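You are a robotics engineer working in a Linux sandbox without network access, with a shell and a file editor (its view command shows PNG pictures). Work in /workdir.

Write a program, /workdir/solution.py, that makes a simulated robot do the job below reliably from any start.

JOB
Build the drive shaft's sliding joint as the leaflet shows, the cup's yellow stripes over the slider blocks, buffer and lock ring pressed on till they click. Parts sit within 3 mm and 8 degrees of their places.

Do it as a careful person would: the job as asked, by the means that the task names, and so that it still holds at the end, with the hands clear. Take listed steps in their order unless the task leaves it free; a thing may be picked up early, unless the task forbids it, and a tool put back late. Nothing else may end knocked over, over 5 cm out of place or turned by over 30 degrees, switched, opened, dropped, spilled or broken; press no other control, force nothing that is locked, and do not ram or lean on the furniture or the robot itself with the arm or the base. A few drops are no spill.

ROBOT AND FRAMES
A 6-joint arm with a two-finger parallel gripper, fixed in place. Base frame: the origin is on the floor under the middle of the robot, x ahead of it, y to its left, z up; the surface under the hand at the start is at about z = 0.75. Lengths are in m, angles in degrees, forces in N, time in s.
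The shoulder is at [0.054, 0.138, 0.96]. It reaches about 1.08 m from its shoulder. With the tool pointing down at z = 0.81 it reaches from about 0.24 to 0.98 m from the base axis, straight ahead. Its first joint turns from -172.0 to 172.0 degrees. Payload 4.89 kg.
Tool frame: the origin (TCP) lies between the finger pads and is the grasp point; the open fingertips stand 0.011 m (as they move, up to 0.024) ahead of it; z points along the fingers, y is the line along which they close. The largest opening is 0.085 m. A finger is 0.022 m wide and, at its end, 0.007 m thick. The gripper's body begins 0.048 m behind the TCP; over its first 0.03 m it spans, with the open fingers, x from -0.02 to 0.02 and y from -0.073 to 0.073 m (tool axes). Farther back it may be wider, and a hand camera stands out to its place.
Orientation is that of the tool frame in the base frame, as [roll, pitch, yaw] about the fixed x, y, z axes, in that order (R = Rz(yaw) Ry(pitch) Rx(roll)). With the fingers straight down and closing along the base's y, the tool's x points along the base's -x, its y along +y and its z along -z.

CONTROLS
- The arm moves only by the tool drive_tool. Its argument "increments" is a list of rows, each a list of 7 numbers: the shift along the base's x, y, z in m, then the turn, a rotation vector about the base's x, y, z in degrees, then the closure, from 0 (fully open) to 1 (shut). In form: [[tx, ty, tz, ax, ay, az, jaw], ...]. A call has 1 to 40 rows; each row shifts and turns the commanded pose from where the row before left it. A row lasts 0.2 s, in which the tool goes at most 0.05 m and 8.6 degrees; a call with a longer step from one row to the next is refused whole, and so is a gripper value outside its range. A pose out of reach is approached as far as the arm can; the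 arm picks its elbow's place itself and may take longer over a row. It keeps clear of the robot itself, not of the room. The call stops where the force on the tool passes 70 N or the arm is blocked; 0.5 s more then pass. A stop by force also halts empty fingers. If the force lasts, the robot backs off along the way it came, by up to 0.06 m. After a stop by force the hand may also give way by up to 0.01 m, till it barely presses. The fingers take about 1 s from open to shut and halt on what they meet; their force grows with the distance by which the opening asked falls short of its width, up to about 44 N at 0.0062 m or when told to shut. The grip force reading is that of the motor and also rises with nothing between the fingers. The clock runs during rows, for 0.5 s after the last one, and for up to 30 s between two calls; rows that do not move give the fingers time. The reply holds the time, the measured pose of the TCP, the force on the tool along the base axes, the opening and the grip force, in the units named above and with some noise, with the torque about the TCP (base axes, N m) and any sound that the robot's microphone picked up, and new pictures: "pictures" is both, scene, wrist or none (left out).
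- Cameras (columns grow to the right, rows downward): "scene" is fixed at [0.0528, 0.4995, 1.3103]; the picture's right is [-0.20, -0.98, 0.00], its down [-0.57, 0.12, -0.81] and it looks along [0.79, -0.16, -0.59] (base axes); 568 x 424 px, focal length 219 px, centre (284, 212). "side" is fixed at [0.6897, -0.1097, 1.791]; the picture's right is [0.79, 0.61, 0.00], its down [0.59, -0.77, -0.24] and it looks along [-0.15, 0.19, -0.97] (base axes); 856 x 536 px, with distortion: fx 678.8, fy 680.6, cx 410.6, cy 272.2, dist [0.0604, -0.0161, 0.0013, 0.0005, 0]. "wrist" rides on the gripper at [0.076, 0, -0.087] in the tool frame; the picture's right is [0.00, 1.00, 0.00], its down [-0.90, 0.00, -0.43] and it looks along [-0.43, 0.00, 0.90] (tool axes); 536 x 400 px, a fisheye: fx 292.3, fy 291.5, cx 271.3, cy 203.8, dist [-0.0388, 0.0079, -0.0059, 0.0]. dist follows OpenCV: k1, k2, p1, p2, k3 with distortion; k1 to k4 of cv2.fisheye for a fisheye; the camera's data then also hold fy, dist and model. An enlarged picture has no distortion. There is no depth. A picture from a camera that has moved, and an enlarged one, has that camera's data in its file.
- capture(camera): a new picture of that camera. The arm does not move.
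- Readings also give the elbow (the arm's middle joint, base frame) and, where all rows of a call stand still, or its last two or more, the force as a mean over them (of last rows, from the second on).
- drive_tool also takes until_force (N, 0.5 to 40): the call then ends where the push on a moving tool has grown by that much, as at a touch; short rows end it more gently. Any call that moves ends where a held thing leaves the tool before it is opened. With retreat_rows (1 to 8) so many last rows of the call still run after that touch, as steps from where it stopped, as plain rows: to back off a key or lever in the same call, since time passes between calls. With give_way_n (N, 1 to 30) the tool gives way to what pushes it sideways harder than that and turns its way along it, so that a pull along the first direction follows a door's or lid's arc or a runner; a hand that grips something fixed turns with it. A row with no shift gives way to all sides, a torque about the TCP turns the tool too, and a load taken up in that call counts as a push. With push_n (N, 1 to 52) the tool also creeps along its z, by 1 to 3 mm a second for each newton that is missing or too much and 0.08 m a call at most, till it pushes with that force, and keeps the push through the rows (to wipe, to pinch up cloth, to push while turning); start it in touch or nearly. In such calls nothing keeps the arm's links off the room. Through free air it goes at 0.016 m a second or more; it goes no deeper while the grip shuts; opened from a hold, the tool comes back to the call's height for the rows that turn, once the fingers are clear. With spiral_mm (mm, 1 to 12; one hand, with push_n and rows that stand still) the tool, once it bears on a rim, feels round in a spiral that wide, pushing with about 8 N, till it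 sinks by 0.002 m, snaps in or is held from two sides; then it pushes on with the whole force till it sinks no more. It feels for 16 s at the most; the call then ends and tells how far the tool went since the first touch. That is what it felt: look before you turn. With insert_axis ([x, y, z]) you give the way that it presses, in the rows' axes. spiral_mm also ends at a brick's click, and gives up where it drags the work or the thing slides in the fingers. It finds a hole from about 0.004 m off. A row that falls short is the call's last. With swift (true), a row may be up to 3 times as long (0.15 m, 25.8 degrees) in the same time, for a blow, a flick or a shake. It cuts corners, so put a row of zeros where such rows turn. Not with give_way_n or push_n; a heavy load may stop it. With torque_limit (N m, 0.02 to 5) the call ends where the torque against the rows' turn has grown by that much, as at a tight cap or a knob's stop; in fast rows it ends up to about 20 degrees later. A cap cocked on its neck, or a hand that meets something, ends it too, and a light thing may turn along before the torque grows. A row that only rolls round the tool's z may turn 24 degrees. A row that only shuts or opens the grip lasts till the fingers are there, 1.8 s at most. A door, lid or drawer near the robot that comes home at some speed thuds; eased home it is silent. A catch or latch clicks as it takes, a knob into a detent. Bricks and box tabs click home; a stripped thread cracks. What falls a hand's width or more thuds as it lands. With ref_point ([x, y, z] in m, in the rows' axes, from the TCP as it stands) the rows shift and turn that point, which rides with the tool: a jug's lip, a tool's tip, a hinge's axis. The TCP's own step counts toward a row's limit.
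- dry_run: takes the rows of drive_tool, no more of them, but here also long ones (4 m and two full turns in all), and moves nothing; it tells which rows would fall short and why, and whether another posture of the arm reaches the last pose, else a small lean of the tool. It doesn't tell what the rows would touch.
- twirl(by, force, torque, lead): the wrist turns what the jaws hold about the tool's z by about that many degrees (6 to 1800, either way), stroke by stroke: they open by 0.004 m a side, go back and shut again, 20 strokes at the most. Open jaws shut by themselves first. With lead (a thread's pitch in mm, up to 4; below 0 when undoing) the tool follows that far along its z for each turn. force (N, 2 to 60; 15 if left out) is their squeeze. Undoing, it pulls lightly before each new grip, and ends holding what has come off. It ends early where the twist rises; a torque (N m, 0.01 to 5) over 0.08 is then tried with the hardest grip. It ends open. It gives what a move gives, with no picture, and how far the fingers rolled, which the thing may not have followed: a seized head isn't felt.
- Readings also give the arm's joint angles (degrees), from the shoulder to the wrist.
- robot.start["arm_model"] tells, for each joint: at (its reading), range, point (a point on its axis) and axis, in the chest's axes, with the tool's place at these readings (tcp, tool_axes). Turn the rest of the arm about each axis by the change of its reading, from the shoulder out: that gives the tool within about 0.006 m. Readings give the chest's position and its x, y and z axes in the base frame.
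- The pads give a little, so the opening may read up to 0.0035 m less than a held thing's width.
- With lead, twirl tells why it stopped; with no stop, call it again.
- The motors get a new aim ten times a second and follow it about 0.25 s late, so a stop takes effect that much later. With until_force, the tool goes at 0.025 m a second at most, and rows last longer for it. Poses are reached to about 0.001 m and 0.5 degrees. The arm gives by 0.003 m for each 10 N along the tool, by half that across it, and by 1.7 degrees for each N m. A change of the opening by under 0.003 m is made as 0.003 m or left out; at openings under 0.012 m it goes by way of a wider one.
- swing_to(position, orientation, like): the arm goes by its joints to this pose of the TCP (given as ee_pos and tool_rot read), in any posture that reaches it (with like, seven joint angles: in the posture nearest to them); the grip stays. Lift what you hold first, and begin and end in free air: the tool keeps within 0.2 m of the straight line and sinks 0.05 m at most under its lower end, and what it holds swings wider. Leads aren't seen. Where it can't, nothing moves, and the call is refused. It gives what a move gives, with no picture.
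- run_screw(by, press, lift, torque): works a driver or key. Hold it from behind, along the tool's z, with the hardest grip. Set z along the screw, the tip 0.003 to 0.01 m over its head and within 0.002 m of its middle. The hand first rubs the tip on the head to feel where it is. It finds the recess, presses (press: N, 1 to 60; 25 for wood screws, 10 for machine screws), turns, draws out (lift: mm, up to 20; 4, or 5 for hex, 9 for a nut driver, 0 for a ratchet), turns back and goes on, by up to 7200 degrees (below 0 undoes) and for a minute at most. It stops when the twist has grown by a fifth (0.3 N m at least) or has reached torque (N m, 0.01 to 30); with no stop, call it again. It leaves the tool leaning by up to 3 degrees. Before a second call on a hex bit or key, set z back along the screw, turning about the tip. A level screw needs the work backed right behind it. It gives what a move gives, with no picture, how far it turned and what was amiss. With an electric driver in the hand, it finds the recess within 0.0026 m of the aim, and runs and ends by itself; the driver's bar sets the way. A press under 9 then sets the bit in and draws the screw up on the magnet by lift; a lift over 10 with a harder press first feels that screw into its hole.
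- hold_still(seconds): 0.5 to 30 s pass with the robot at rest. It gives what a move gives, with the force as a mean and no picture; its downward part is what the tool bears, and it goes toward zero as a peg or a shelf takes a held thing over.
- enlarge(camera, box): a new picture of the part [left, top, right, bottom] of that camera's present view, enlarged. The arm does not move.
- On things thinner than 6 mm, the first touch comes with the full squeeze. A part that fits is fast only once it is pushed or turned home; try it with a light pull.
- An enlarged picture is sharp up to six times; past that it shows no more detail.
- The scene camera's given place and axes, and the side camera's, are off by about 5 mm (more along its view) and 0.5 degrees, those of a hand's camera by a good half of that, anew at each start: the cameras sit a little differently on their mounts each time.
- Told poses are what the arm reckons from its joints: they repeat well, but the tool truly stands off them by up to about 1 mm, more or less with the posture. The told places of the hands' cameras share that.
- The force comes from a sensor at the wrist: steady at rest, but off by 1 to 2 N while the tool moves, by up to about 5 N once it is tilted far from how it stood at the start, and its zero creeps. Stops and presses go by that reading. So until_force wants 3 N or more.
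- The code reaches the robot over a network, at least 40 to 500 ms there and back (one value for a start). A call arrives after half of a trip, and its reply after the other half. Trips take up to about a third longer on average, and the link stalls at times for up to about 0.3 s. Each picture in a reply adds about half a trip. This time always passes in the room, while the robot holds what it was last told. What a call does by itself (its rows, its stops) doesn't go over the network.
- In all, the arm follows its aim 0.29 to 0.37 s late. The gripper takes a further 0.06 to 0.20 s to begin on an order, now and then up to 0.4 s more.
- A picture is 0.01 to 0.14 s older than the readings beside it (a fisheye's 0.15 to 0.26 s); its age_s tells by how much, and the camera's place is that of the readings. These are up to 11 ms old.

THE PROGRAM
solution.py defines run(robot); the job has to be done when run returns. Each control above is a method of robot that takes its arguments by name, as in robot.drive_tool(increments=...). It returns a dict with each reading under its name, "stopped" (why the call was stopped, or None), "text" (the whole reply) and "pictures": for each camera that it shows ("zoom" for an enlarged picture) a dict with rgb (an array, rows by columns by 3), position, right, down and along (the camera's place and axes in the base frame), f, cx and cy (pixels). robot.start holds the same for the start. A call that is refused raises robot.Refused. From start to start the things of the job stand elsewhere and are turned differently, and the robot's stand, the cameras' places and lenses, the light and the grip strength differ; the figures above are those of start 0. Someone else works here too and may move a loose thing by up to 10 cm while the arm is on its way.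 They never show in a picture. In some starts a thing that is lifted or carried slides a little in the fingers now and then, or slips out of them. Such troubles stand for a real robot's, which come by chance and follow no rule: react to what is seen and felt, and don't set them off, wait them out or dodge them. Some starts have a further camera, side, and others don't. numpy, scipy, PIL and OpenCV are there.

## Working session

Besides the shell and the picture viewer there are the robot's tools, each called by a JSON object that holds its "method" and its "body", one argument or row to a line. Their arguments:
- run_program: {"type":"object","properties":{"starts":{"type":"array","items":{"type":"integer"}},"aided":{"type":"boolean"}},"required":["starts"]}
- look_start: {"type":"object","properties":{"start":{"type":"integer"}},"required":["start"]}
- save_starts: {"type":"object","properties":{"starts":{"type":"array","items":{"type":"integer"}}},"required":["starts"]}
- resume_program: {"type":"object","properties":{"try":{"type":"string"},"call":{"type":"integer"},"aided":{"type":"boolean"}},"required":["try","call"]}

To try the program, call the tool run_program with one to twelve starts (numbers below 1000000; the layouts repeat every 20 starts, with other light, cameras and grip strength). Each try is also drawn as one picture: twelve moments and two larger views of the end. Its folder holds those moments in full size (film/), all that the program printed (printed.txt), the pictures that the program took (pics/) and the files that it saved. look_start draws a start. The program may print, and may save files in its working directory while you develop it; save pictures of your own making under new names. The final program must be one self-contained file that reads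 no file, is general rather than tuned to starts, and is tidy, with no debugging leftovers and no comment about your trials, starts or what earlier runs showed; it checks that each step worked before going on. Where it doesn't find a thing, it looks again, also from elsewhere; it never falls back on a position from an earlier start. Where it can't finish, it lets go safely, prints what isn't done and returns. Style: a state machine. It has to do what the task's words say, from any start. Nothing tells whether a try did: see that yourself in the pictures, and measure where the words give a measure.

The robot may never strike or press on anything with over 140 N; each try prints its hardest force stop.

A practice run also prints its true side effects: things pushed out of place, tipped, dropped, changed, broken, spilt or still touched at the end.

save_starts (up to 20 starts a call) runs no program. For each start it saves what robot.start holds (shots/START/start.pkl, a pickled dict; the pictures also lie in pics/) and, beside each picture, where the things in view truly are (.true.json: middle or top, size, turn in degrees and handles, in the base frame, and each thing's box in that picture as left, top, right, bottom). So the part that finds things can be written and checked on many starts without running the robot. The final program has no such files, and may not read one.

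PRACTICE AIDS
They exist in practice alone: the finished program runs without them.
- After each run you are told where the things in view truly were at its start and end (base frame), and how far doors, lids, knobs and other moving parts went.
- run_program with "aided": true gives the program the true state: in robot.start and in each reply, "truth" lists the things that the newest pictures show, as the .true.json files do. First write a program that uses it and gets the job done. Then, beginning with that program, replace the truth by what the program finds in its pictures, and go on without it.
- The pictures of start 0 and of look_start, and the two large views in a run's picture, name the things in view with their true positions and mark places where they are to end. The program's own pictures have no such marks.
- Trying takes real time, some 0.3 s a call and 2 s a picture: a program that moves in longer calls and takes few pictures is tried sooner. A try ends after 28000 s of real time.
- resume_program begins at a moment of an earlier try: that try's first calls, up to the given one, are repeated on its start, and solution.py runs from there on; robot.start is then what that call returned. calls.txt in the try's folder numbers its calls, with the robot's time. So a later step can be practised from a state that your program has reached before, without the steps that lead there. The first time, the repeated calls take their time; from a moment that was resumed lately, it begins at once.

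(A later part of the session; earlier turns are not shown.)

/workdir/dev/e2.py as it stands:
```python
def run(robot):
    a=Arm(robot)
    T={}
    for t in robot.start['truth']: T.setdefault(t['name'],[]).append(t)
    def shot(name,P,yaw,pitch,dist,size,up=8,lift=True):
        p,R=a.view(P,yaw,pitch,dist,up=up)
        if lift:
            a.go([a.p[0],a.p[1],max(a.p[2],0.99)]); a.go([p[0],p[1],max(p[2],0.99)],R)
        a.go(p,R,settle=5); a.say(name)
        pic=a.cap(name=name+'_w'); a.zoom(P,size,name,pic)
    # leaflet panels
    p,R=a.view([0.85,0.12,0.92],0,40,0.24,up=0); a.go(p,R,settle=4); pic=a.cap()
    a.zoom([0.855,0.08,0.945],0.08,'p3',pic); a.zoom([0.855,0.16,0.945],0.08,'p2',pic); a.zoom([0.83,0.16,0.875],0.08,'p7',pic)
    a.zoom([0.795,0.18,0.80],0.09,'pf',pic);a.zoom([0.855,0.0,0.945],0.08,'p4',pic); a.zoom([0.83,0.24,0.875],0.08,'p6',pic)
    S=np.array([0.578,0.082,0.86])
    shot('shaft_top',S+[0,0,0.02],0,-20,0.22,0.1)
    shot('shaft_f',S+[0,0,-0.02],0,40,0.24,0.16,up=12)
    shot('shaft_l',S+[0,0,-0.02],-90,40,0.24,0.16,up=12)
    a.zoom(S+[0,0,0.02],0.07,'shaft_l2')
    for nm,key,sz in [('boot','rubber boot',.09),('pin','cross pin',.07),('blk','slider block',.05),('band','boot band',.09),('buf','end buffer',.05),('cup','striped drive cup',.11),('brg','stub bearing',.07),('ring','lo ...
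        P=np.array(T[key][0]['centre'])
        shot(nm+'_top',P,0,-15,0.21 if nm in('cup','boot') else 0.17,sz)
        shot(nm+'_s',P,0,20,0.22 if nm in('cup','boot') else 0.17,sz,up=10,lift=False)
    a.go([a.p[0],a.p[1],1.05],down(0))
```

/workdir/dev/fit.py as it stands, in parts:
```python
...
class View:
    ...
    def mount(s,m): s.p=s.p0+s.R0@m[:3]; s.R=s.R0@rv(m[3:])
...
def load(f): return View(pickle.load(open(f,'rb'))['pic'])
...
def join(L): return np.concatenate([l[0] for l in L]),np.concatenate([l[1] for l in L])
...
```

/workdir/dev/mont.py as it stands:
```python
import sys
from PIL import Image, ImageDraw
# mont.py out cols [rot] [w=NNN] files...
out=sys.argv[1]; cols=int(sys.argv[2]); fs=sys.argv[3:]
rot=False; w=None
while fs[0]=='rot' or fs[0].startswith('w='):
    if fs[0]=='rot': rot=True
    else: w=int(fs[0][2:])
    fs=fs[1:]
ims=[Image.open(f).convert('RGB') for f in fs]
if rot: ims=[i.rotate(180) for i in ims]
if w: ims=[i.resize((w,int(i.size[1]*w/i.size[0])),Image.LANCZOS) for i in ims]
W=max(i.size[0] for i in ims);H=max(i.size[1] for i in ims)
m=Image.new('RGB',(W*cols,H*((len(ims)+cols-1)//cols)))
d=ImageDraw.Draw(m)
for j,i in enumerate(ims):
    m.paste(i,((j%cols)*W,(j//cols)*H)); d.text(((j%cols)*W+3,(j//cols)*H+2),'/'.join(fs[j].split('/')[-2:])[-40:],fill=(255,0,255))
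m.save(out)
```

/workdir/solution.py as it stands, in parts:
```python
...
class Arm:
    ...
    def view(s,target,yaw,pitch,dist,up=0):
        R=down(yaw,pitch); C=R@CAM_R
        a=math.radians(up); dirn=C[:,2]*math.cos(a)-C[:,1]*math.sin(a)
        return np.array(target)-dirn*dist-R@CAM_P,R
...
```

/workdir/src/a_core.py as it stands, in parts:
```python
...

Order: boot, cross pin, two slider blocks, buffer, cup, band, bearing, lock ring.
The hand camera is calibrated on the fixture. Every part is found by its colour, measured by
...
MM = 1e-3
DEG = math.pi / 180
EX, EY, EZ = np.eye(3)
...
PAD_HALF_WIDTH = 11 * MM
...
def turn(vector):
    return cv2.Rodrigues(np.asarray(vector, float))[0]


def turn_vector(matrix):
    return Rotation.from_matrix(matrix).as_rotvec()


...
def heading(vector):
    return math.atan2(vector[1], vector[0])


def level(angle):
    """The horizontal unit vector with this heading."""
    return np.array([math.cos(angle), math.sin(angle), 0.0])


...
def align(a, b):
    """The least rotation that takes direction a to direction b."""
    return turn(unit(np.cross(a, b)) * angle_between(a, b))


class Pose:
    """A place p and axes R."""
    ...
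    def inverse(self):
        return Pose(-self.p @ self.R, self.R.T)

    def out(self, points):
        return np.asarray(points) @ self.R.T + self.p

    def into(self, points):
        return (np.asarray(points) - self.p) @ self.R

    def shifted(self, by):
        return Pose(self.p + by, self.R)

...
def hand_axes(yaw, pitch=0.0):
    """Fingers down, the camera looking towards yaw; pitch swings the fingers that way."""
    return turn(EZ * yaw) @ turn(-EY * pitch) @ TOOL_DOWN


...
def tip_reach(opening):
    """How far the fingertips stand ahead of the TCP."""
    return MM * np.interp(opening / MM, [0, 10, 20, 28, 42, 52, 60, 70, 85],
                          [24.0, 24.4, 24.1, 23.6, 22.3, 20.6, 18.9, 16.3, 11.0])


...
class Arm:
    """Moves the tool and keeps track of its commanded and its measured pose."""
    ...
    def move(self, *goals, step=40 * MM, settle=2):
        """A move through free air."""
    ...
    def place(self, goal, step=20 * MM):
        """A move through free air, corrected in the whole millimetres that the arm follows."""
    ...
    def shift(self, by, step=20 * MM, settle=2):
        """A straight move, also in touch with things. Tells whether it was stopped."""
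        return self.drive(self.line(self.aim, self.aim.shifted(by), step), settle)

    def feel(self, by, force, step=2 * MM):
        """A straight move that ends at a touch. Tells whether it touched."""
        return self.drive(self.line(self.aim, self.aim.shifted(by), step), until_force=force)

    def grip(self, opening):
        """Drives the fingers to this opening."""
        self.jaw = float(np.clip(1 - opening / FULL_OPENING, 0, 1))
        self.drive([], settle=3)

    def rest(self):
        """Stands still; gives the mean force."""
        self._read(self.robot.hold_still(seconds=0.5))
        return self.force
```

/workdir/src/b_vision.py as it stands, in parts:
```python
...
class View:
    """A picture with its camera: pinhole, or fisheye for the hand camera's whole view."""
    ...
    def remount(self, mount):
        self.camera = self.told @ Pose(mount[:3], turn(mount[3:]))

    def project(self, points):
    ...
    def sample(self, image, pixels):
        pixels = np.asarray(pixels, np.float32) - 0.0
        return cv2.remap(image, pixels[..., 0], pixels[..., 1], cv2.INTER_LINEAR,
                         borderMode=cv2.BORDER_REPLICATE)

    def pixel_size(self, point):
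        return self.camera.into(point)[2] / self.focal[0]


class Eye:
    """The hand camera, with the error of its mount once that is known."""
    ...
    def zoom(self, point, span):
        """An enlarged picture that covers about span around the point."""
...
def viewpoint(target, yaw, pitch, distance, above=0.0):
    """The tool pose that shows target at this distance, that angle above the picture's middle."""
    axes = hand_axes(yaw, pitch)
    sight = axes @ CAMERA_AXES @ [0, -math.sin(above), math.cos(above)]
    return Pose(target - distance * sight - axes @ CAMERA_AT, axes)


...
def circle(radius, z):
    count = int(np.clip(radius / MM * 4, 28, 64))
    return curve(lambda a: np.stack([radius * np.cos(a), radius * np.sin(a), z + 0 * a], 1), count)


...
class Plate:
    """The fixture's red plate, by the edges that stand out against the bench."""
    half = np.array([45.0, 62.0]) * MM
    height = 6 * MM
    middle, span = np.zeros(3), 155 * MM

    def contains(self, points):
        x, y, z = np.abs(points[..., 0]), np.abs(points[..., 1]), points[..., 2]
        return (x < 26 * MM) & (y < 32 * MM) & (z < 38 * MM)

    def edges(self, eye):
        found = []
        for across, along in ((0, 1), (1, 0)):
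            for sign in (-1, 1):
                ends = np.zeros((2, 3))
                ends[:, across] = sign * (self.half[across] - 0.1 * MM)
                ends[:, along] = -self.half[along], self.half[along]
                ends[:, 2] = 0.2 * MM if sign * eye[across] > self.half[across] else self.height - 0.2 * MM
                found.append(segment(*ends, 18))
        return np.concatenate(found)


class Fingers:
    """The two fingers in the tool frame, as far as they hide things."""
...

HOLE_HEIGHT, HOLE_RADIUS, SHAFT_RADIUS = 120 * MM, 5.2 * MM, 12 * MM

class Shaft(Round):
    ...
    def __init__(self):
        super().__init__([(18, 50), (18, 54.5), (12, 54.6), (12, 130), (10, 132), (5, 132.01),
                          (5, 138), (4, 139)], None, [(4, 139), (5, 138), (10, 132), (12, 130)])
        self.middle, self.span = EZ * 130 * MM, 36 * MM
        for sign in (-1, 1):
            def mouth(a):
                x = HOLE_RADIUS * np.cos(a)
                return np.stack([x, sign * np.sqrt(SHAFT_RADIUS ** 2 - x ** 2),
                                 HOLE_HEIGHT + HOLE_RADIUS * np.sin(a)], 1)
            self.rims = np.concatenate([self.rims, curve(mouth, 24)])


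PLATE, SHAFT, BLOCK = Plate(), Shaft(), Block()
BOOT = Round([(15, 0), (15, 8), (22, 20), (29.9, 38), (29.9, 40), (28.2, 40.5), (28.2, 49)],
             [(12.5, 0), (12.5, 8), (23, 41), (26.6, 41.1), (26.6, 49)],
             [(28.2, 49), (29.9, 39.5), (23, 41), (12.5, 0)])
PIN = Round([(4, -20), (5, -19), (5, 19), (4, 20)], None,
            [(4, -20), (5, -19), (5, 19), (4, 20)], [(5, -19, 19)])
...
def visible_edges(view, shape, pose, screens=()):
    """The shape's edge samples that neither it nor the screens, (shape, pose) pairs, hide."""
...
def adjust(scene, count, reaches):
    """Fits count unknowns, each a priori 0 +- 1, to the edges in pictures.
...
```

```bash
cd /workdir; sed -i 's/pixels = np.asarray(pixels, np.float32) - 0.0/pixels = np.asarray(pixels, np.float32) - 0.5/' src/b_vision.py; cat > dev/dbg.py <<'EOF'

# ---- development tail
import pickle as _pk, time as _time
np.set_printoptions(precision=2,suppress=True,linewidth=200)
_L=open('log.txt','w'); _N=[0]; _A=[None]; _CALLS=[0]
def log(*a):
    print('[%d]'%_CALLS[0],*a,file=_L,flush=True)
def overlay(view,items,name):
    im=view.rgb.copy()
    for shape,pose,screens in items:
        e=visible_edges(view,shape,pose,screens)
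        for u in view.project(pose.out(e[:,0]))-0.5: cv2.circle(im,(int(u[0]*16),int(u[1]*16)),14,(255,0,255),-1,cv2.LINE_AA,4)
    _N[0]+=1; fn='o%03d_%s'%(_N[0],name)
    cv2.imwrite(fn+'.jpg',im[...,::-1],[1,90]); return fn
def shape_name(s): return next((k for k,v in globals().items() if v is s),'x').lower()
_fit_pose=fit_pose
def fit_pose(views,shape,guesses,spread,axes=np.eye(3),search=0.0,screens=()):
    pose,q=_fit_pose(views,shape,guesses,spread,axes,search,screens)
    for v in views: fn=overlay(v,[(shape,pose,screens)],shape_name(shape))
    log(' fit',fn,'q %.2f'%q,'p',pose.p*1000,'moved',(pose.p-guesses[0].p)@axes*1000,'rot',turn_vector(pose.R@guesses[0].R.T)@axes/DEG)
    return pose,q
def state(tag):
    a=_A[0]; r=a.reply
    extra=[l for l in r['text'].split('\n') if l.split(':')[0] not in('time_s','ee_pos','tool_rot','ft_force','torque','gripper_width','gripper_force','joint angles','elbow','chest position','chest axes','mean force',"joints allow a turn about the tool's z of")]
    log(tag,'p',a.pose.p*1000,'aim-p',(a.aim.p-a.pose.p)*1000,'r',r['tool_rot'],'F',a.force,'w %.1f'%(a.opening*1000),'g',r['gripper_force'],' | '.join(extra)[:260])
def snap(name,P,span=0.12,cams=('scene','side')):
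    a=_A[0]
    for c in cams:
        if c not in a.robot.start['pictures']: continue
        v=View(a.robot.start['pictures'][c]); u=v.project(np.array(P)); h=span/2/v.pixel_size(np.array(P))
        box=[int(k) for k in (*np.maximum(u-h,0),*np.minimum(u+h,v.size))]
        try: r=a.robot.enlarge(camera=c,box=box)
        except Exception as e: log('snap',e); continue
        _N[0]+=1; cv2.imwrite('o%03d_%s_%s.jpg'%(_N[0],name,c),r['pictures']['zoom']['rgb'][...,::-1],[1,90])
        if r.get('truth'): log('truth',c,[(t['name'][-6:],t['centre'],t['yaw'],t['tilt']) for t in r['truth'] if np.linalg.norm(np.array(t['centre'])-P)<0.08])
class Counted:
    def __init__(s,r): s._r=r
    def __getattr__(s,k):
        f=getattr(s._r,k)
        if not callable(f) or k=='Refused': return f
        def g(*a,**kw):
            _CALLS[0]+=1; return f(*a,**kw)
        return g
EOF
cat > dev/x1.py <<'EOF'
def calibrate(arm,eye,F):
    views=[]
    yaw0=heading(F.R[:,0])
    for yaw,pitch,dist,above in [(0,0,.2,20),(0,25,.2,0),(-90,25,.2,0),(-90,0,.15,0),(0,0,.15,0),(90,0,.15,0),(90,25,.2,0)]:
        arm.move(viewpoint(F.out(EZ*0.125),yaw0+yaw*DEG,pitch*DEG,dist,above*DEG),settle=3)
        views.append((eye.zoom(F.out(EZ*.03),.2),eye.zoom(F.out(EZ*.128),.06)))
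    sp=np.array([.01,.01,1e-5,.05,.004,.004,.004,.006,.006,.006]); base=np.r_[F.p,yaw0,np.zeros(6)]
    def scene(x,both):
        y=base+x*sp; P=Pose(y[:3],turn(EZ*y[3]))
        for a,b in views: a.remount(y[4:]); b.remount(y[4:])
        return [(a,PLATE,P,[(SHAFT,P)]) for a,b in views]+([(b,SHAFT,P,()) for a,b in views] if both else [])
    x,s=adjust(lambda x:scene(x,0),10,(22,14,8,5,3)); base=base+x*sp; log('plate',base*1000,np.array(s))
    arm.grip(0.004)
    arm.move(Pose([*base[:2],base[2]+.139+.024+.006],hand_axes(yaw0)))
    arm.feel(-EZ*.012,3,step=1*MM); arm.rest(); state('touch')
    base[2]=arm.pose.p[2]-tip_reach(arm.opening)-0.139
    arm.shift(EZ*.02)
    x,s=adjust(lambda x:scene(x,1),10,(7,5,3,2,2)); base=y=base+x*sp; log('both',y*1000,np.array(s))
    sp[2]=1e-3
    x,s=adjust(lambda x:scene(x,1),10,(5,3,2,2)); log('freez',(base+x*sp)*1000,np.array(s))
    eye.mount=y[4:]
    return Pose(y[:3],turn(EZ*y[3]))
def grasp_pose(point,yaw,pitch,opening,low):
    axes=hand_axes(yaw,pitch)
    qx=np.clip(pitch/(35*DEG)*PAD_HALF_WIDTH,-9*MM,9*MM)
    z=low+(PAD_HALF_WIDTH-abs(qx))*abs(math.sin(pitch))
    return Pose(np.array([point[0],point[1],z])-axes@[qx,0,tip_reach(opening)],axes)
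def transit(arm,goal,z=0.99):
    a=arm.aim
    arm.move(Pose([*a.p[:2],max(z,a.p[2])],a.R),Pose([*goal.p[:2],max(z,goal.p[2])],goal.R),goal,settle=3)
ON_TABLE=[3*MM,3*MM,.3*MM,.001,.001,.001]
def in_hand(arm,eye,shape,held,spread=(1.5*MM,.3*MM,1.5*MM,.01,.05,.01)):
    g=arm.pose@held
    v=eye.zoom(g.out(shape.middle),shape.span+.015)
    pose,q=fit_pose([v],shape,[v.tool@held],spread,v.tool.R,4*MM,[(Fingers(arm.opening),v.tool)])
    return v.tool.inverse()@pose
def pick(arm,eye,shape,guess,hand,width,squeeze,spread=ON_TABLE,guesses=None):
    """hand(pose)->tool pose"""
    arm.jaw=1-min(.085,width+.016)/.085
    transit(arm,hand(guess).shifted(EZ*.06))
    v=eye.zoom(guess.out(shape.middle),shape.span+.025)
    pose,q=fit_pose([v],shape,guesses or [guess],spread,search=6*MM)
    goal=hand(pose)
    arm.place(goal.shifted(EZ*.03))
    t=arm.feel(goal.p-arm.pose.p,6,step=5*MM); arm.rest(); state('down')
    arm.grip(width-squeeze); state('shut')
    held=arm.pose.inverse()@pose
    arm.shift(EZ*.04,settle=3); state('lifted')
    return in_hand(arm,eye,shape,held)
def truth(robot,name,i=0):
    t=[t for t in robot.start['truth'] if t['name']==name][i]
    return t
def run(robot):
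    robot=Counted(robot)
    arm=_A[0]=Arm(robot); eye=Eye(arm)
    pin=truth(robot,'cross pin')
    F=calibrate(arm,eye,Pose([pin['centre'][0]+.05,pin['centre'][1]-.276,.7505]))
    log('F',repr(F.p.tolist()),repr(eye.mount.tolist()))
    Z=.75
    t=truth(robot,'rubber boot')
    held=pick(arm,eye,BOOT,Pose([*t['centre'][:2],Z]),lambda P:grasp_pose(P.p,0,0,.058,Z+.034),.060,.004)
    tool=lambda z: Pose(F.out(EZ*z)-hand_axes(0)@held.p,hand_axes(0))
    transit(arm,tool(.15),1.0); held=in_hand(arm,eye,BOOT,held); arm.place(tool(.143))
    for i in range(3):
        t=arm.feel(-EZ*(.02 if i<2 else .06),6,step=4*MM); state('boot down')
        if t: break
    arm.rest(); state('rest'); log('boot z',F.into((arm.pose@held).p)*1000)
    arm.grip(.076); arm.shift(EZ*.08); snap('boot',F.out(EZ*.1))
    t=truth(robot,'cross pin')
    P0=Pose(t['centre'],align(EZ,-EY))
    def pinhand(P):
        d=P.R[:,2]; return grasp_pose(P.p-d*(.02+.011-.0075),heading(d),0,.01,P.p[2]-.005)
    held=pick(arm,eye,PIN,P0,pinhand,.010,.01,[3*MM,3*MM,.5*MM,.005,.005,.1])
    log('held',repr(held.p.tolist()),repr(held.R.tolist()))
    ax=hand_axes(-90*DEG)
    tool=lambda y,z: Pose(F.out([0,y,z])-ax@held.p,ax)
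    transit(arm,tool(.036,.12)); held=in_hand(arm,eye,PIN,held)
    log('held',repr(held.p.tolist()),repr(held.R.tolist()))
    arm.place(tool(.035,.12)); arm.rest(); state('pre'); log('pin at',F.into((arm.pose@held).p)*1000,(arm.pose@held).R[:,2])
    snap('pin',F.out(EZ*.12))
    for i in range(9):
        t=arm.feel(-EY*(.002 if i<4 else .0054),6,step=1*MM); arm.rest(); state('pin in'); log('pin at',F.into((arm.pose@held).p)*1000)
        if t: break
    snap('pin',F.out(EZ*.12))
    if not t:
        arm.grip(.02); arm.shift(EZ*.04); snap('pin',F.out(EZ*.12))
EOF
cat src/a_core.py src/b_vision.py dev/dbg.py dev/x1.py > solution.py
cat > dev/last.sh <<'EOF'
#!/bin/bash
ls -d /workdir/runs/*/ | sort -V | tail -1
EOF
chmod +x dev/last.sh
```

```text
(no output)
```

{"method": "run_program", "body": {
  "starts": [0],
  "aided": true
}}

```text
start 0: the program ran to its end; ended at 118 s after 83 calls; force stops 0; side effects: none; picture: runs/009_start0/film.png
truly, at the start (base frame, m): rubber boot middle [0.375, 0.139, 0.775], turned 18.0 degrees; cross pin middle [0.529, 0.357, 0.765], turned -89.0 degrees; slider block middle [0.638, 0.255, 0.758], turned 17.0 degrees; slider block middle [0.74, 0.083, 0.758], turned -155.0 degrees; striped drive cup middle [0.591, -0.082, 0.79], turned 2.0 degrees; boot band middle [0.645, 0.4, 0.754], turned -159.0 degrees; stub bearing middle [0.461, 0.02, 0.756], turned 88.0 degrees; end buffer middle [0.7, 0.197, 0.756], turned -51.0 degrees; lock ring middle [0.635, -0.2, 0.764], turned -90.0 degrees; drive shaft leaflet middle [0.869, 0.08, 0.883], turned -90.0 degrees
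truly, at the end (base frame, m): rubber boot middle [0.58, 0.08, 0.83], turned 27.0 degrees; cross pin middle [0.58, 0.08, 0.871], turned -90.0 degrees; slider block middle [0.638, 0.255, 0.758], turned 17.0 degrees; slider block middle [0.74, 0.083, 0.758], turned -155.0 degrees; striped drive cup middle [0.591, -0.082, 0.79], turned 2.0 degrees; boot band middle [0.645, 0.4, 0.754], turned -159.0 degrees; stub bearing middle [0.461, 0.02, 0.756], turned 88.0 degrees; end buffer middle [0.7, 0.197, 0.756], turned -51.0 degrees; lock ring middle [0.635, -0.2, 0.764], turned -90.0 degrees; drive shaft leaflet middle [0.869, 0.08, 0.883], turned -90.0 degrees
```

```bash
cd $(/workdir/dev/last.sh); cut -c1-260 log.txt; python3 /workdir/dev/mont.py /tmp/a.png 4 w=400 o*.jpg
```

```text
[21] plate [580.14  79.85 750.5    1.38  -0.31   0.24  -1.64   0.75  -0.33   2.79] [1.   0.85 1.   0.9  1.   0.92 1.  ]
[25] touch p [580.3  78.9 914.1] aim-p [ 0.   0.  -0.1] r [179.9, 0.0, 179.9] F [ 0.01 -0.01  0.47] w 3.2 g 0.0 
[26] both [580.09  79.93 750.97  -2.55   0.44   0.42  -2.5   -0.13  -3.36   5.42] [1.   0.97 1.   0.89 1.   0.93 1.   0.93 0.33 0.91 0.92 0.87 0.93 0.98]
[26] freez [580.09  79.93 750.74  -2.49   0.45   0.41  -2.16   0.58  -3.38   5.44] [1.   0.97 1.   0.89 1.   0.93 1.   0.93 0.32 0.91 0.92 0.87 0.93 0.98]
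[26] F [0.5800920315851614, 0.07992986740092946, 0.7509699103359656] [0.00044169653024064837, 0.0004217957705204186, -0.002502858370953492, -0.00013289360675097014, -0.0033553525570473646, 0.005415234916173217]
[28]  fit o001_boot q 0.55 p [374.27 139.37 750.03] moved [-0.73  0.37  0.03] rot [-0. -0.  0.]
[31] down p [374.5 139.4 803.5] aim-p [ 0.14  0.04 -0.05] r [179.9, 0.1, 179.9] F [-0.42 -0.56  0.56] w 75.6 g 0.1 
[32] shut p [374.3 139.3 803.7] aim-p [ 0.34  0.14 -0.25] r [-180.0, 0.1, 179.9] F [-0.65 -0.85  1.96] w 56.5 g 1.8 
[33] lifted p [374.8 139.3 843.4] aim-p [-0.16  0.14  0.05] r [179.9, 0.1, 179.9] F [-0.92 -0.65  0.19] w 56.5 g 1.3 
[34]  fit o002_boot q 0.37 p [374.43 141.45 789.9 ] moved [ 0.36  2.02 -0.17] rot [-0.19  0.68  0.  ]
[36]  fit o003_boot q 0.39 p [579.5   79.68 900.52] moved [ 0.63 -0.18 -0.02] rot [ 0.07  1.04 -0.  ]
[39] boot down p [581.3  78.5 926.6] aim-p [0. 0. 0.] r [179.9, 0.1, 179.9] F [-0.6 -0.7  0.5] w 58.8 g 8.2 stopped in row 5: the held thing left the tool; the commanded pose is now the measured one
[40] rest p [581.3  78.4 926.3] aim-p [0.  0.1 0.3] r [179.9, 0.1, 179.9] F [-0.88 -0.64  0.5 ] w 59.2 g 13.5 
[40] boot z [  0.19   0.48 121.86]
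[43] truth scene [('r boot', [0.58, 0.08, 0.83], 27.0, 0)]
[44] truth side [('r boot', [0.58, 0.08, 0.83], 27.0, 0)]
[46]  fit o006_pin q 0.86 p [529.56 356.66 765.14] moved [ 0.56 -0.34  0.14] rot [-0.06 -0.    0.67]
[49] down p [528.9 380.4 785.1] aim-p [ 0.77 -0.17 -0.42] r [179.9, 0.2, 90.6] F [-0.52 -0.28  0.78] w 25.6 g 0.1 
[50] shut p [529.2 380.3 783.9] aim-p [ 0.47 -0.07  0.78] r [179.9, 0.2, 90.7] F [ 0.4  -0.34  0.79] w 9.7 g 43.9 
[51] lifted p [528.9 380.2 824.7] aim-p [ 0.77  0.03 -0.02] r [179.9, 0.1, 90.6] F [-0.83 -0.47 -0.02] w 9.7 g 44.0 
[52]  fit o007_pin q 0.68 p [529.26 356.79 805.84] moved [0.19 0.   0.05] rot [-0.    0.28 -0.19]
[52] held [-0.023385174229445194, 4.1074732273882475e-05, 0.0188974284311334] [[0.002916832814789358, -0.007264776359187477, -0.9999693570858964], [0.9999942582820422, 0.0017461126743525904, 0.0029042199428431304], [0.0017249606599892711, -0.9999720866679129, 
[54]  fit o008_pin q 0.64 p [579.31 116.08 871.07] moved [ 0.04 -0.   -0.07] rot [0.   0.04 0.04]
[54] held [-0.023344598999822302, 3.6188460345032425e-05, 0.018830998924253328] [[0.0021932210205535072, -0.007898404064631286, -0.9999664019329776], [0.9999961007951725, 0.001745907342337044, 0.002179495813932759], [0.0017286341446295058, -0.99996728297519, 0
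[57] pre p [580.1 138.5 889.7] aim-p [ 1.04 -0.23  0.1 ] r [-179.9, 0.3, 90.1] F [-0.72 -0.71 -0.31] w 9.7 g 43.6 
[57] pin at [ -0.04  35.13 120.02] [ 0. -1. -0.]
[58] truth scene [('r boot', [0.58, 0.08, 0.83], 27.0, 0), ('ss pin', [0.58, 0.115, 0.871], -90.0, 11)]
[59] truth side [('r boot', [0.58, 0.08, 0.83], 27.0, 0), ('ss pin', [0.58, 0.115, 0.871], -90.0, 11)]
[61] pin in p [580.9 137.3 889.6] aim-p [ 0.24 -1.03  0.2 ] r [-179.9, 0.3, 90.1] F [-0.57 -0.55  0.16] w 9.7 g 44.1 
[61] pin at [  0.77  33.93 119.92]
[63] pin in p [580.6 135.4 889.2] aim-p [ 0.54 -1.13  0.6 ] r [-179.9, 0.3, 90.1] F [-0.58  0.09  0.37] w 9.7 g 43.3 
[63] pin at [  0.47  32.03 119.52]
[65] pin in p [580.7 132.8 889.7] aim-p [ 0.44 -0.53  0.1 ] r [-179.9, 0.3, 90.1] F [-0.57 -0.23  0.14] w 9.7 g 43.8 
[65] pin at [  0.58  29.43 120.02]
[67] pin in p [580.5 130.5 889.5] aim-p [ 0.64 -0.23  0.3 ] r [-179.8, 0.3, 89.9] F [-3.04 -1.15 -0.2 ] w 9.7 g 43.8 
[67] pin at [  0.27  27.13 119.82]
[69] pin in p [580.3 125.3 889.7] aim-p [ 0.84 -0.43  0.1 ] r [-179.9, 0.3, 90.1] F [-0.42 -0.86  0.15] w 9.7 g 43.6 
[69] pin at [  0.2   21.93 120.02]
[71] pin in p [580.5 120.3 889.7] aim-p [ 0.64 -0.83  0.1 ] r [-179.8, 0.3, 90.0] F [-2.82  0.5  -0.43] w 9.7 g 43.8 
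[71] pin at [  0.34  16.93 120.02]
[73] pin in p [580.7 115.1 889.7] aim-p [ 0.44 -1.03  0.1 ] r [-179.8, 0.3, 90.0] F [-3.7   0.89  0.95] w 9.7 g 43.8 
[73] pin at [  0.55  11.73 120.02]
[75] pin in p [580.5 109.8 889.7] aim-p [ 0.64 -1.13  0.1 ] r [-179.8, 0.3, 90.0] F [-3.4   0.9   0.33] w 9.7 g 43.3 
[75] pin at [  0.36   6.43 120.02]
[77] pin in p [580.5 104.3 889.7] aim-p [ 0.64 -1.03  0.1 ] r [-179.8, 0.3, 90.1] F [-3.39  0.3   0.34] w 9.7 g 44.2 
[77] pin at [  0.42   0.93 120.02]
[78] truth scene [('r boot', [0.58, 0.08, 0.83], 27.0, 0), ('ss pin', [0.58, 0.081, 0.871], -90.0, 11)]
[79] truth side [('r boot', [0.58, 0.08, 0.83], 27.0, 0), ('ss pin', [0.58, 0.081, 0.871], -90.0, 11)]
[82] truth scene [('r boot', [0.58, 0.08, 0.83], 27.0, 0), ('ss pin', [0.58, 0.08, 0.871], -90.0, 11)]
[83] truth side [('r boot', [0.58, 0.08, 0.83], 27.0, 0), ('ss pin', [0.58, 0.08, 0.871], -90.0, 11)]
```

View /tmp/a.png

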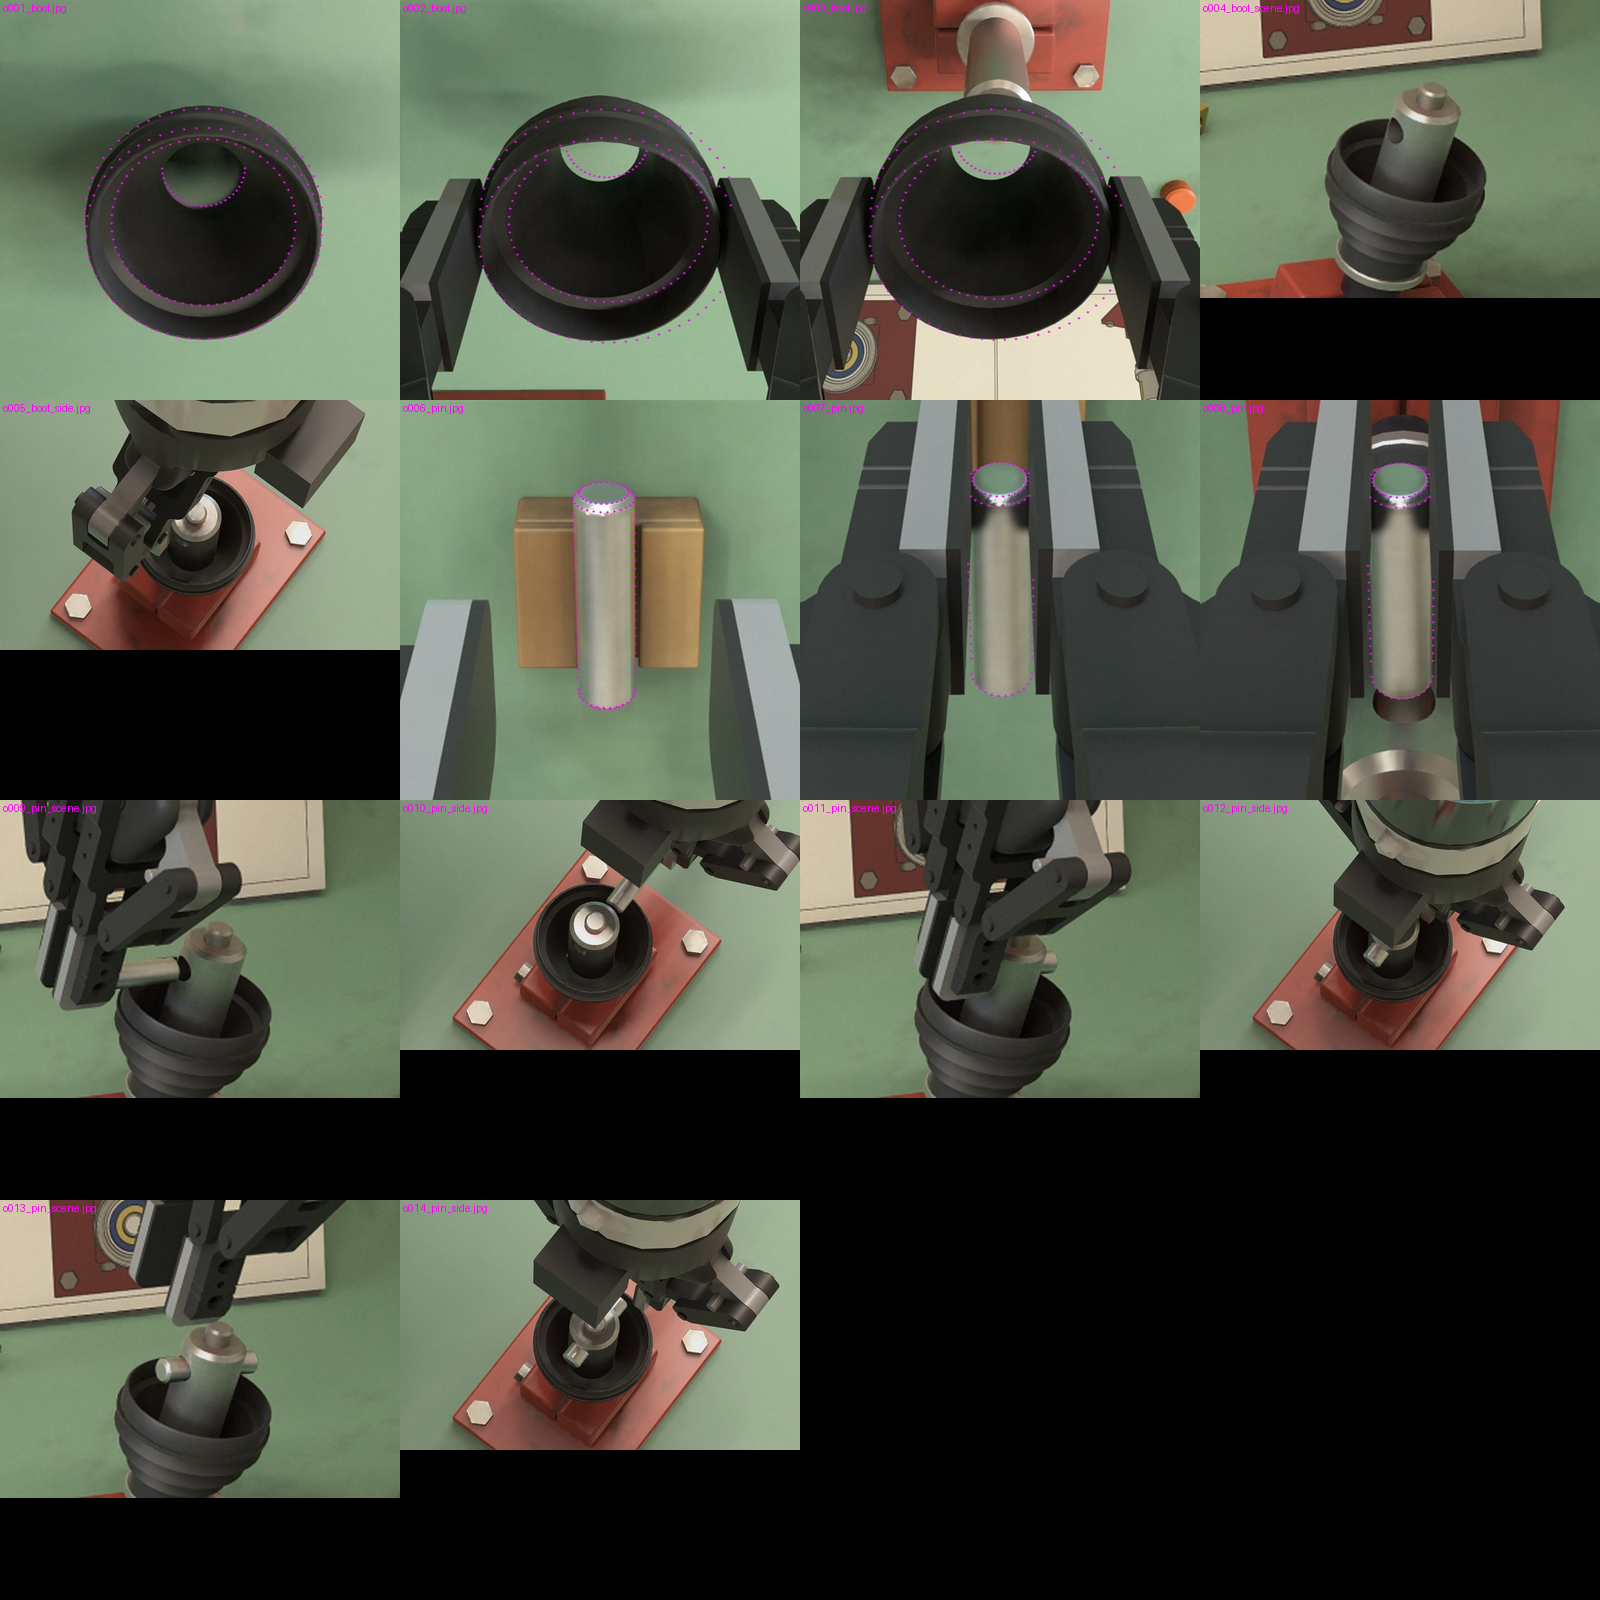

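```bash
cd /workdir
python3 - <<'EOF'
import re
s=open('/workdir/src/b_vision.py').read()
s=s.replace("HOLE_HEIGHT, HOLE_RADIUS, SHAFT_RADIUS = 120 * MM","HOLE_HEIGHT, HOLE_RADIUS, SHAFT_RADIUS = 121 * MM")
s=s.replace("""[(18, 50), (18, 54.5), (12, 54.6), (12, 130), (10, 132), (5, 132.01),
                          (5, 138), (4, 139)], None, [(4, 139), (5, 138), (10, 132), (12, 130)]""","""[(18, 51), (18, 55), (12, 55.1), (12, 131), (10, 133), (5, 133.01),
                          (5, 139), (4, 140)], None, [(4, 140), (5, 139), (10, 133), (12, 131)]""")
s=s.replace("height = 6 * MM","height = 7 * MM").replace("ends[:, 2] = 0.2 * MM if","ends[:, 2] = 1.0 * MM if")
open('/workdir/src/b_vision.py','w').write(s)
EOF
sed -n '/^def grasp_pose/,/^def run/p' dev/x1.py | head -n -1 > dev/xc.py
cat >> dev/xc.py <<'EOF'
def resume(robot,jaw):
    class R:
        def __getattr__(s,k): return getattr(robot,k)
    r=R(); st=_pk.load(open('/workdir/shots/0/start.pkl','rb')); r.start=st
    r=Counted(r); arm=_A[0]=Arm(r); arm.jaw=jaw; arm.rest(); arm.aim=Pose(arm.pose.p,arm.pose.R); eye=Eye(arm)
    eye.mount=np.array([0.00044169653024064837, 0.0004217957705204186, -0.002502858370953492, -0.00013289360675097014, -0.0033553525570473646, 0.005415234916173217])
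    return arm,eye,Pose([0.58009,0.07993,0.74997])
def block_axes(yaw): return np.stack([np.cross(EZ,level(yaw)),EZ,level(yaw)],1)
def pick_block(arm,eye,c,yaw):
    def hand(P):
        d=P.R[:,2]; return grasp_pose(P.p-d*.005,heading(d),0,.017,P.p[2]-.0065)
    return pick(arm,eye,BLOCK,Pose([*c,.7585],block_axes(yaw*DEG)),hand,.017,.01,[3*MM,3*MM,.3*MM,.002,.002,.1])
EOF
cat > dev/x2.py <<'EOF'
def run(robot):
    arm,eye,F=resume(robot,1-20/85)
    held=pick_block(arm,eye,(.638,.255),17)
    log('held',repr(held.p.tolist()),repr(held.R.tolist()))
    part=lambda y,z: Pose(F.out([0,y,z]),block_axes(-90*DEG))
    transit(arm,part(.03,.121)@held.inverse()); held=in_hand(arm,eye,BLOCK,held)
    log('held',repr(held.p.tolist()),repr(held.R.tolist()))
    arm.place(part(.027,.1225)@held.inverse()); arm.rest(); state('pre'); log('at',F.into((arm.pose@held).p)*1000)
    snap('blk',F.out(EZ*.12),cams=['scene'])
    for i in range(3):
        t=arm.feel(-EY*.002,6,step=1*MM); arm.rest(); state('in'); log('at',F.into((arm.pose@held).p)*1000)
        snap('blk',F.out(EZ*.12),cams=['scene'])
    in_hand(arm,eye,BLOCK,held)
EOF
cat src/a_core.py src/b_vision.py dev/dbg.py dev/xc.py dev/x2.py > solution.py
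```

```text
(no output)
```

{"method": "resume_program", "body": {
  "try": "009_start0",
  "call": 81,
  "aided": true
}}

```text
start 0: the program ran to its end; ended at 155 s after 27 calls; force stops 0; side effects: ds slider0 is still touched; picture: runs/010_start0/film.png
truly, at the start (base frame, m): rubber boot middle [0.375, 0.139, 0.775], turned 18.0 degrees; cross pin middle [0.529, 0.357, 0.765], turned -89.0 degrees; slider block middle [0.638, 0.255, 0.758], turned 17.0 degrees; slider block middle [0.74, 0.083, 0.758], turned -155.0 degrees; striped drive cup middle [0.591, -0.082, 0.79], turned 2.0 degrees; boot band middle [0.645, 0.4, 0.754], turned -159.0 degrees; stub bearing middle [0.461, 0.02, 0.756], turned 88.0 degrees; end buffer middle [0.7, 0.197, 0.756], turned -51.0 degrees; lock ring middle [0.635, -0.2, 0.764], turned -90.0 degrees; drive shaft leaflet middle [0.869, 0.08, 0.883], turned -90.0 degrees
truly, at the end (base frame, m): rubber boot middle [0.58, 0.08, 0.83], turned 27.0 degrees; cross pin middle [0.58, 0.079, 0.871], turned -90.0 degrees; slider block middle [0.58, 0.103, 0.876], turned -90.0 degrees; slider block middle [0.74, 0.083, 0.758], turned -155.0 degrees; striped drive cup middle [0.591, -0.082, 0.79], turned 2.0 degrees; boot band middle [0.645, 0.4, 0.754], turned -159.0 degrees; stub bearing middle [0.461, 0.02, 0.756], turned 88.0 degrees; end buffer middle [0.7, 0.197, 0.756], turned -51.0 degrees; lock ring middle [0.635, -0.2, 0.764], turned -90.0 degrees; drive shaft leaflet middle [0.869, 0.08, 0.883], turned -90.0 degrees
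```

```bash
cd $(/workdir/dev/last.sh); cut -c1-360 log.txt; python3 /workdir/dev/mont.py /tmp/a.png 4 w=400 o*.jpg
```

```text
[3]  fit o001_block q 0.67 p [638.59 255.14 758.33] moved [ 0.59  0.14 -0.17] rot [ 0.   -0.01  0.67]
[7] down p [634.3 253.3 776.2] aim-p [ 0.95  0.65 -0.35] r [179.7, -0.1, -162.7] F [-0.51 -0.29  0.61] w 33.2 g 0.0 
[8] shut p [634.3 253.3 776.2] aim-p [ 0.95  0.65 -0.35] r [179.7, -0.1, -162.7] F [-0.52 -0.33  0.64] w 16.8 g 39.0 
[9] lifted p [634.4 253.4 815.9] aim-p [ 0.85  0.55 -0.05] r [179.7, -0.1, -162.7] F [-0.98 -0.59 -0.02] w 16.8 g 39.3 
[10]  fit o002_block q 0.68 p [640.25 255.36 796.01] moved [-1.52 -0.38  2.02] rot [-0.25  0.11  0.31]
[10] held [-0.006188111988141953, 1.2968837760203578e-05, 0.019878987893447886] [[0.0011278746373807253, 6.143540105321613e-05, -0.9999993620620432], [0.9999989822642136, 0.0008736413624064983, 0.00112792788155764], [0.0008737100997792644, -0.9999996164881566, -6.0449980593573236e-05]]
[12]  fit o003_block q 0.81 p [580.06 109.62 870.55] moved [-0.38  0.02  0.45] rot [-0.05  1.    0.19]
[12] held [-0.006563848130988023, 3.66489847024587e-05, 0.02032571772063141] [[-0.0022397596442879845, -0.01740586332722907, -0.9998459978409516], [0.9999974894042448, 2.928319026461849e-05, -0.002240608778954197], [6.82784107663263e-05, -0.9998485060569559, 0.01740575404083469]]
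[16] pre p [580.2 114.  893.1] aim-p [-0.16 -0.15  0.58] r [179.9, 0.8, 90.0] F [-0.43 -0.58  0.16] w 16.8 g 39.1 
[16] at [  0.18  27.22 122.9 ]
[17] truth scene [('r boot', [0.58, 0.08, 0.83], 27.0, 0), ('ss pin', [0.58, 0.08, 0.871], -90.0, 11), (' block', [0.58, 0.109, 0.875], -90.0, 1)]
[19] in p [580.  112.3 892.9] aim-p [ 0.04 -0.45  0.78] r [179.9, 0.8, 90.0] F [ 0.03 -0.44  0.03] w 16.8 g 39.0 
[19] at [ -0.02  25.52 122.7 ]
[20] truth scene [('r boot', [0.58, 0.08, 0.83], 27.0, 0), ('ss pin', [0.58, 0.08, 0.871], -90.0, 11), (' block', [0.58, 0.107, 0.875], -90.0, 1)]
[22] in p [580.4 109.8 892.6] aim-p [-0.36  0.05  1.08] r [179.9, 0.8, 90.0] F [-0.15 -0.77  0.04] w 16.8 g 39.4 
[22] at [  0.38  23.02 122.4 ]
[23] truth scene [('r boot', [0.58, 0.08, 0.83], 27.0, 0), ('ss pin', [0.58, 0.08, 0.871], -90.0, 11), (' block', [0.581, 0.105, 0.875], -90.0, 1)]
[25] in p [580.3 107.9 893.7] aim-p [-0.26 -0.05 -0.02] r [179.9, 0.8, 90.0] F [ 0.04 -0.55  0.  ] w 16.8 g 38.8 
[25] at [  0.28  21.12 123.5 ]
[26] truth scene [('r boot', [0.58, 0.08, 0.83], 27.0, 0), ('ss pin', [0.58, 0.079, 0.871], -90.0, 11), (' block', [0.58, 0.103, 0.876], -90.0, 1)]
[27]  fit o008_block q 0.73 p [580.43 100.72 872.99] moved [-0.34  0.04  0.48] rot [-0.13  0.16  0.02]
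```

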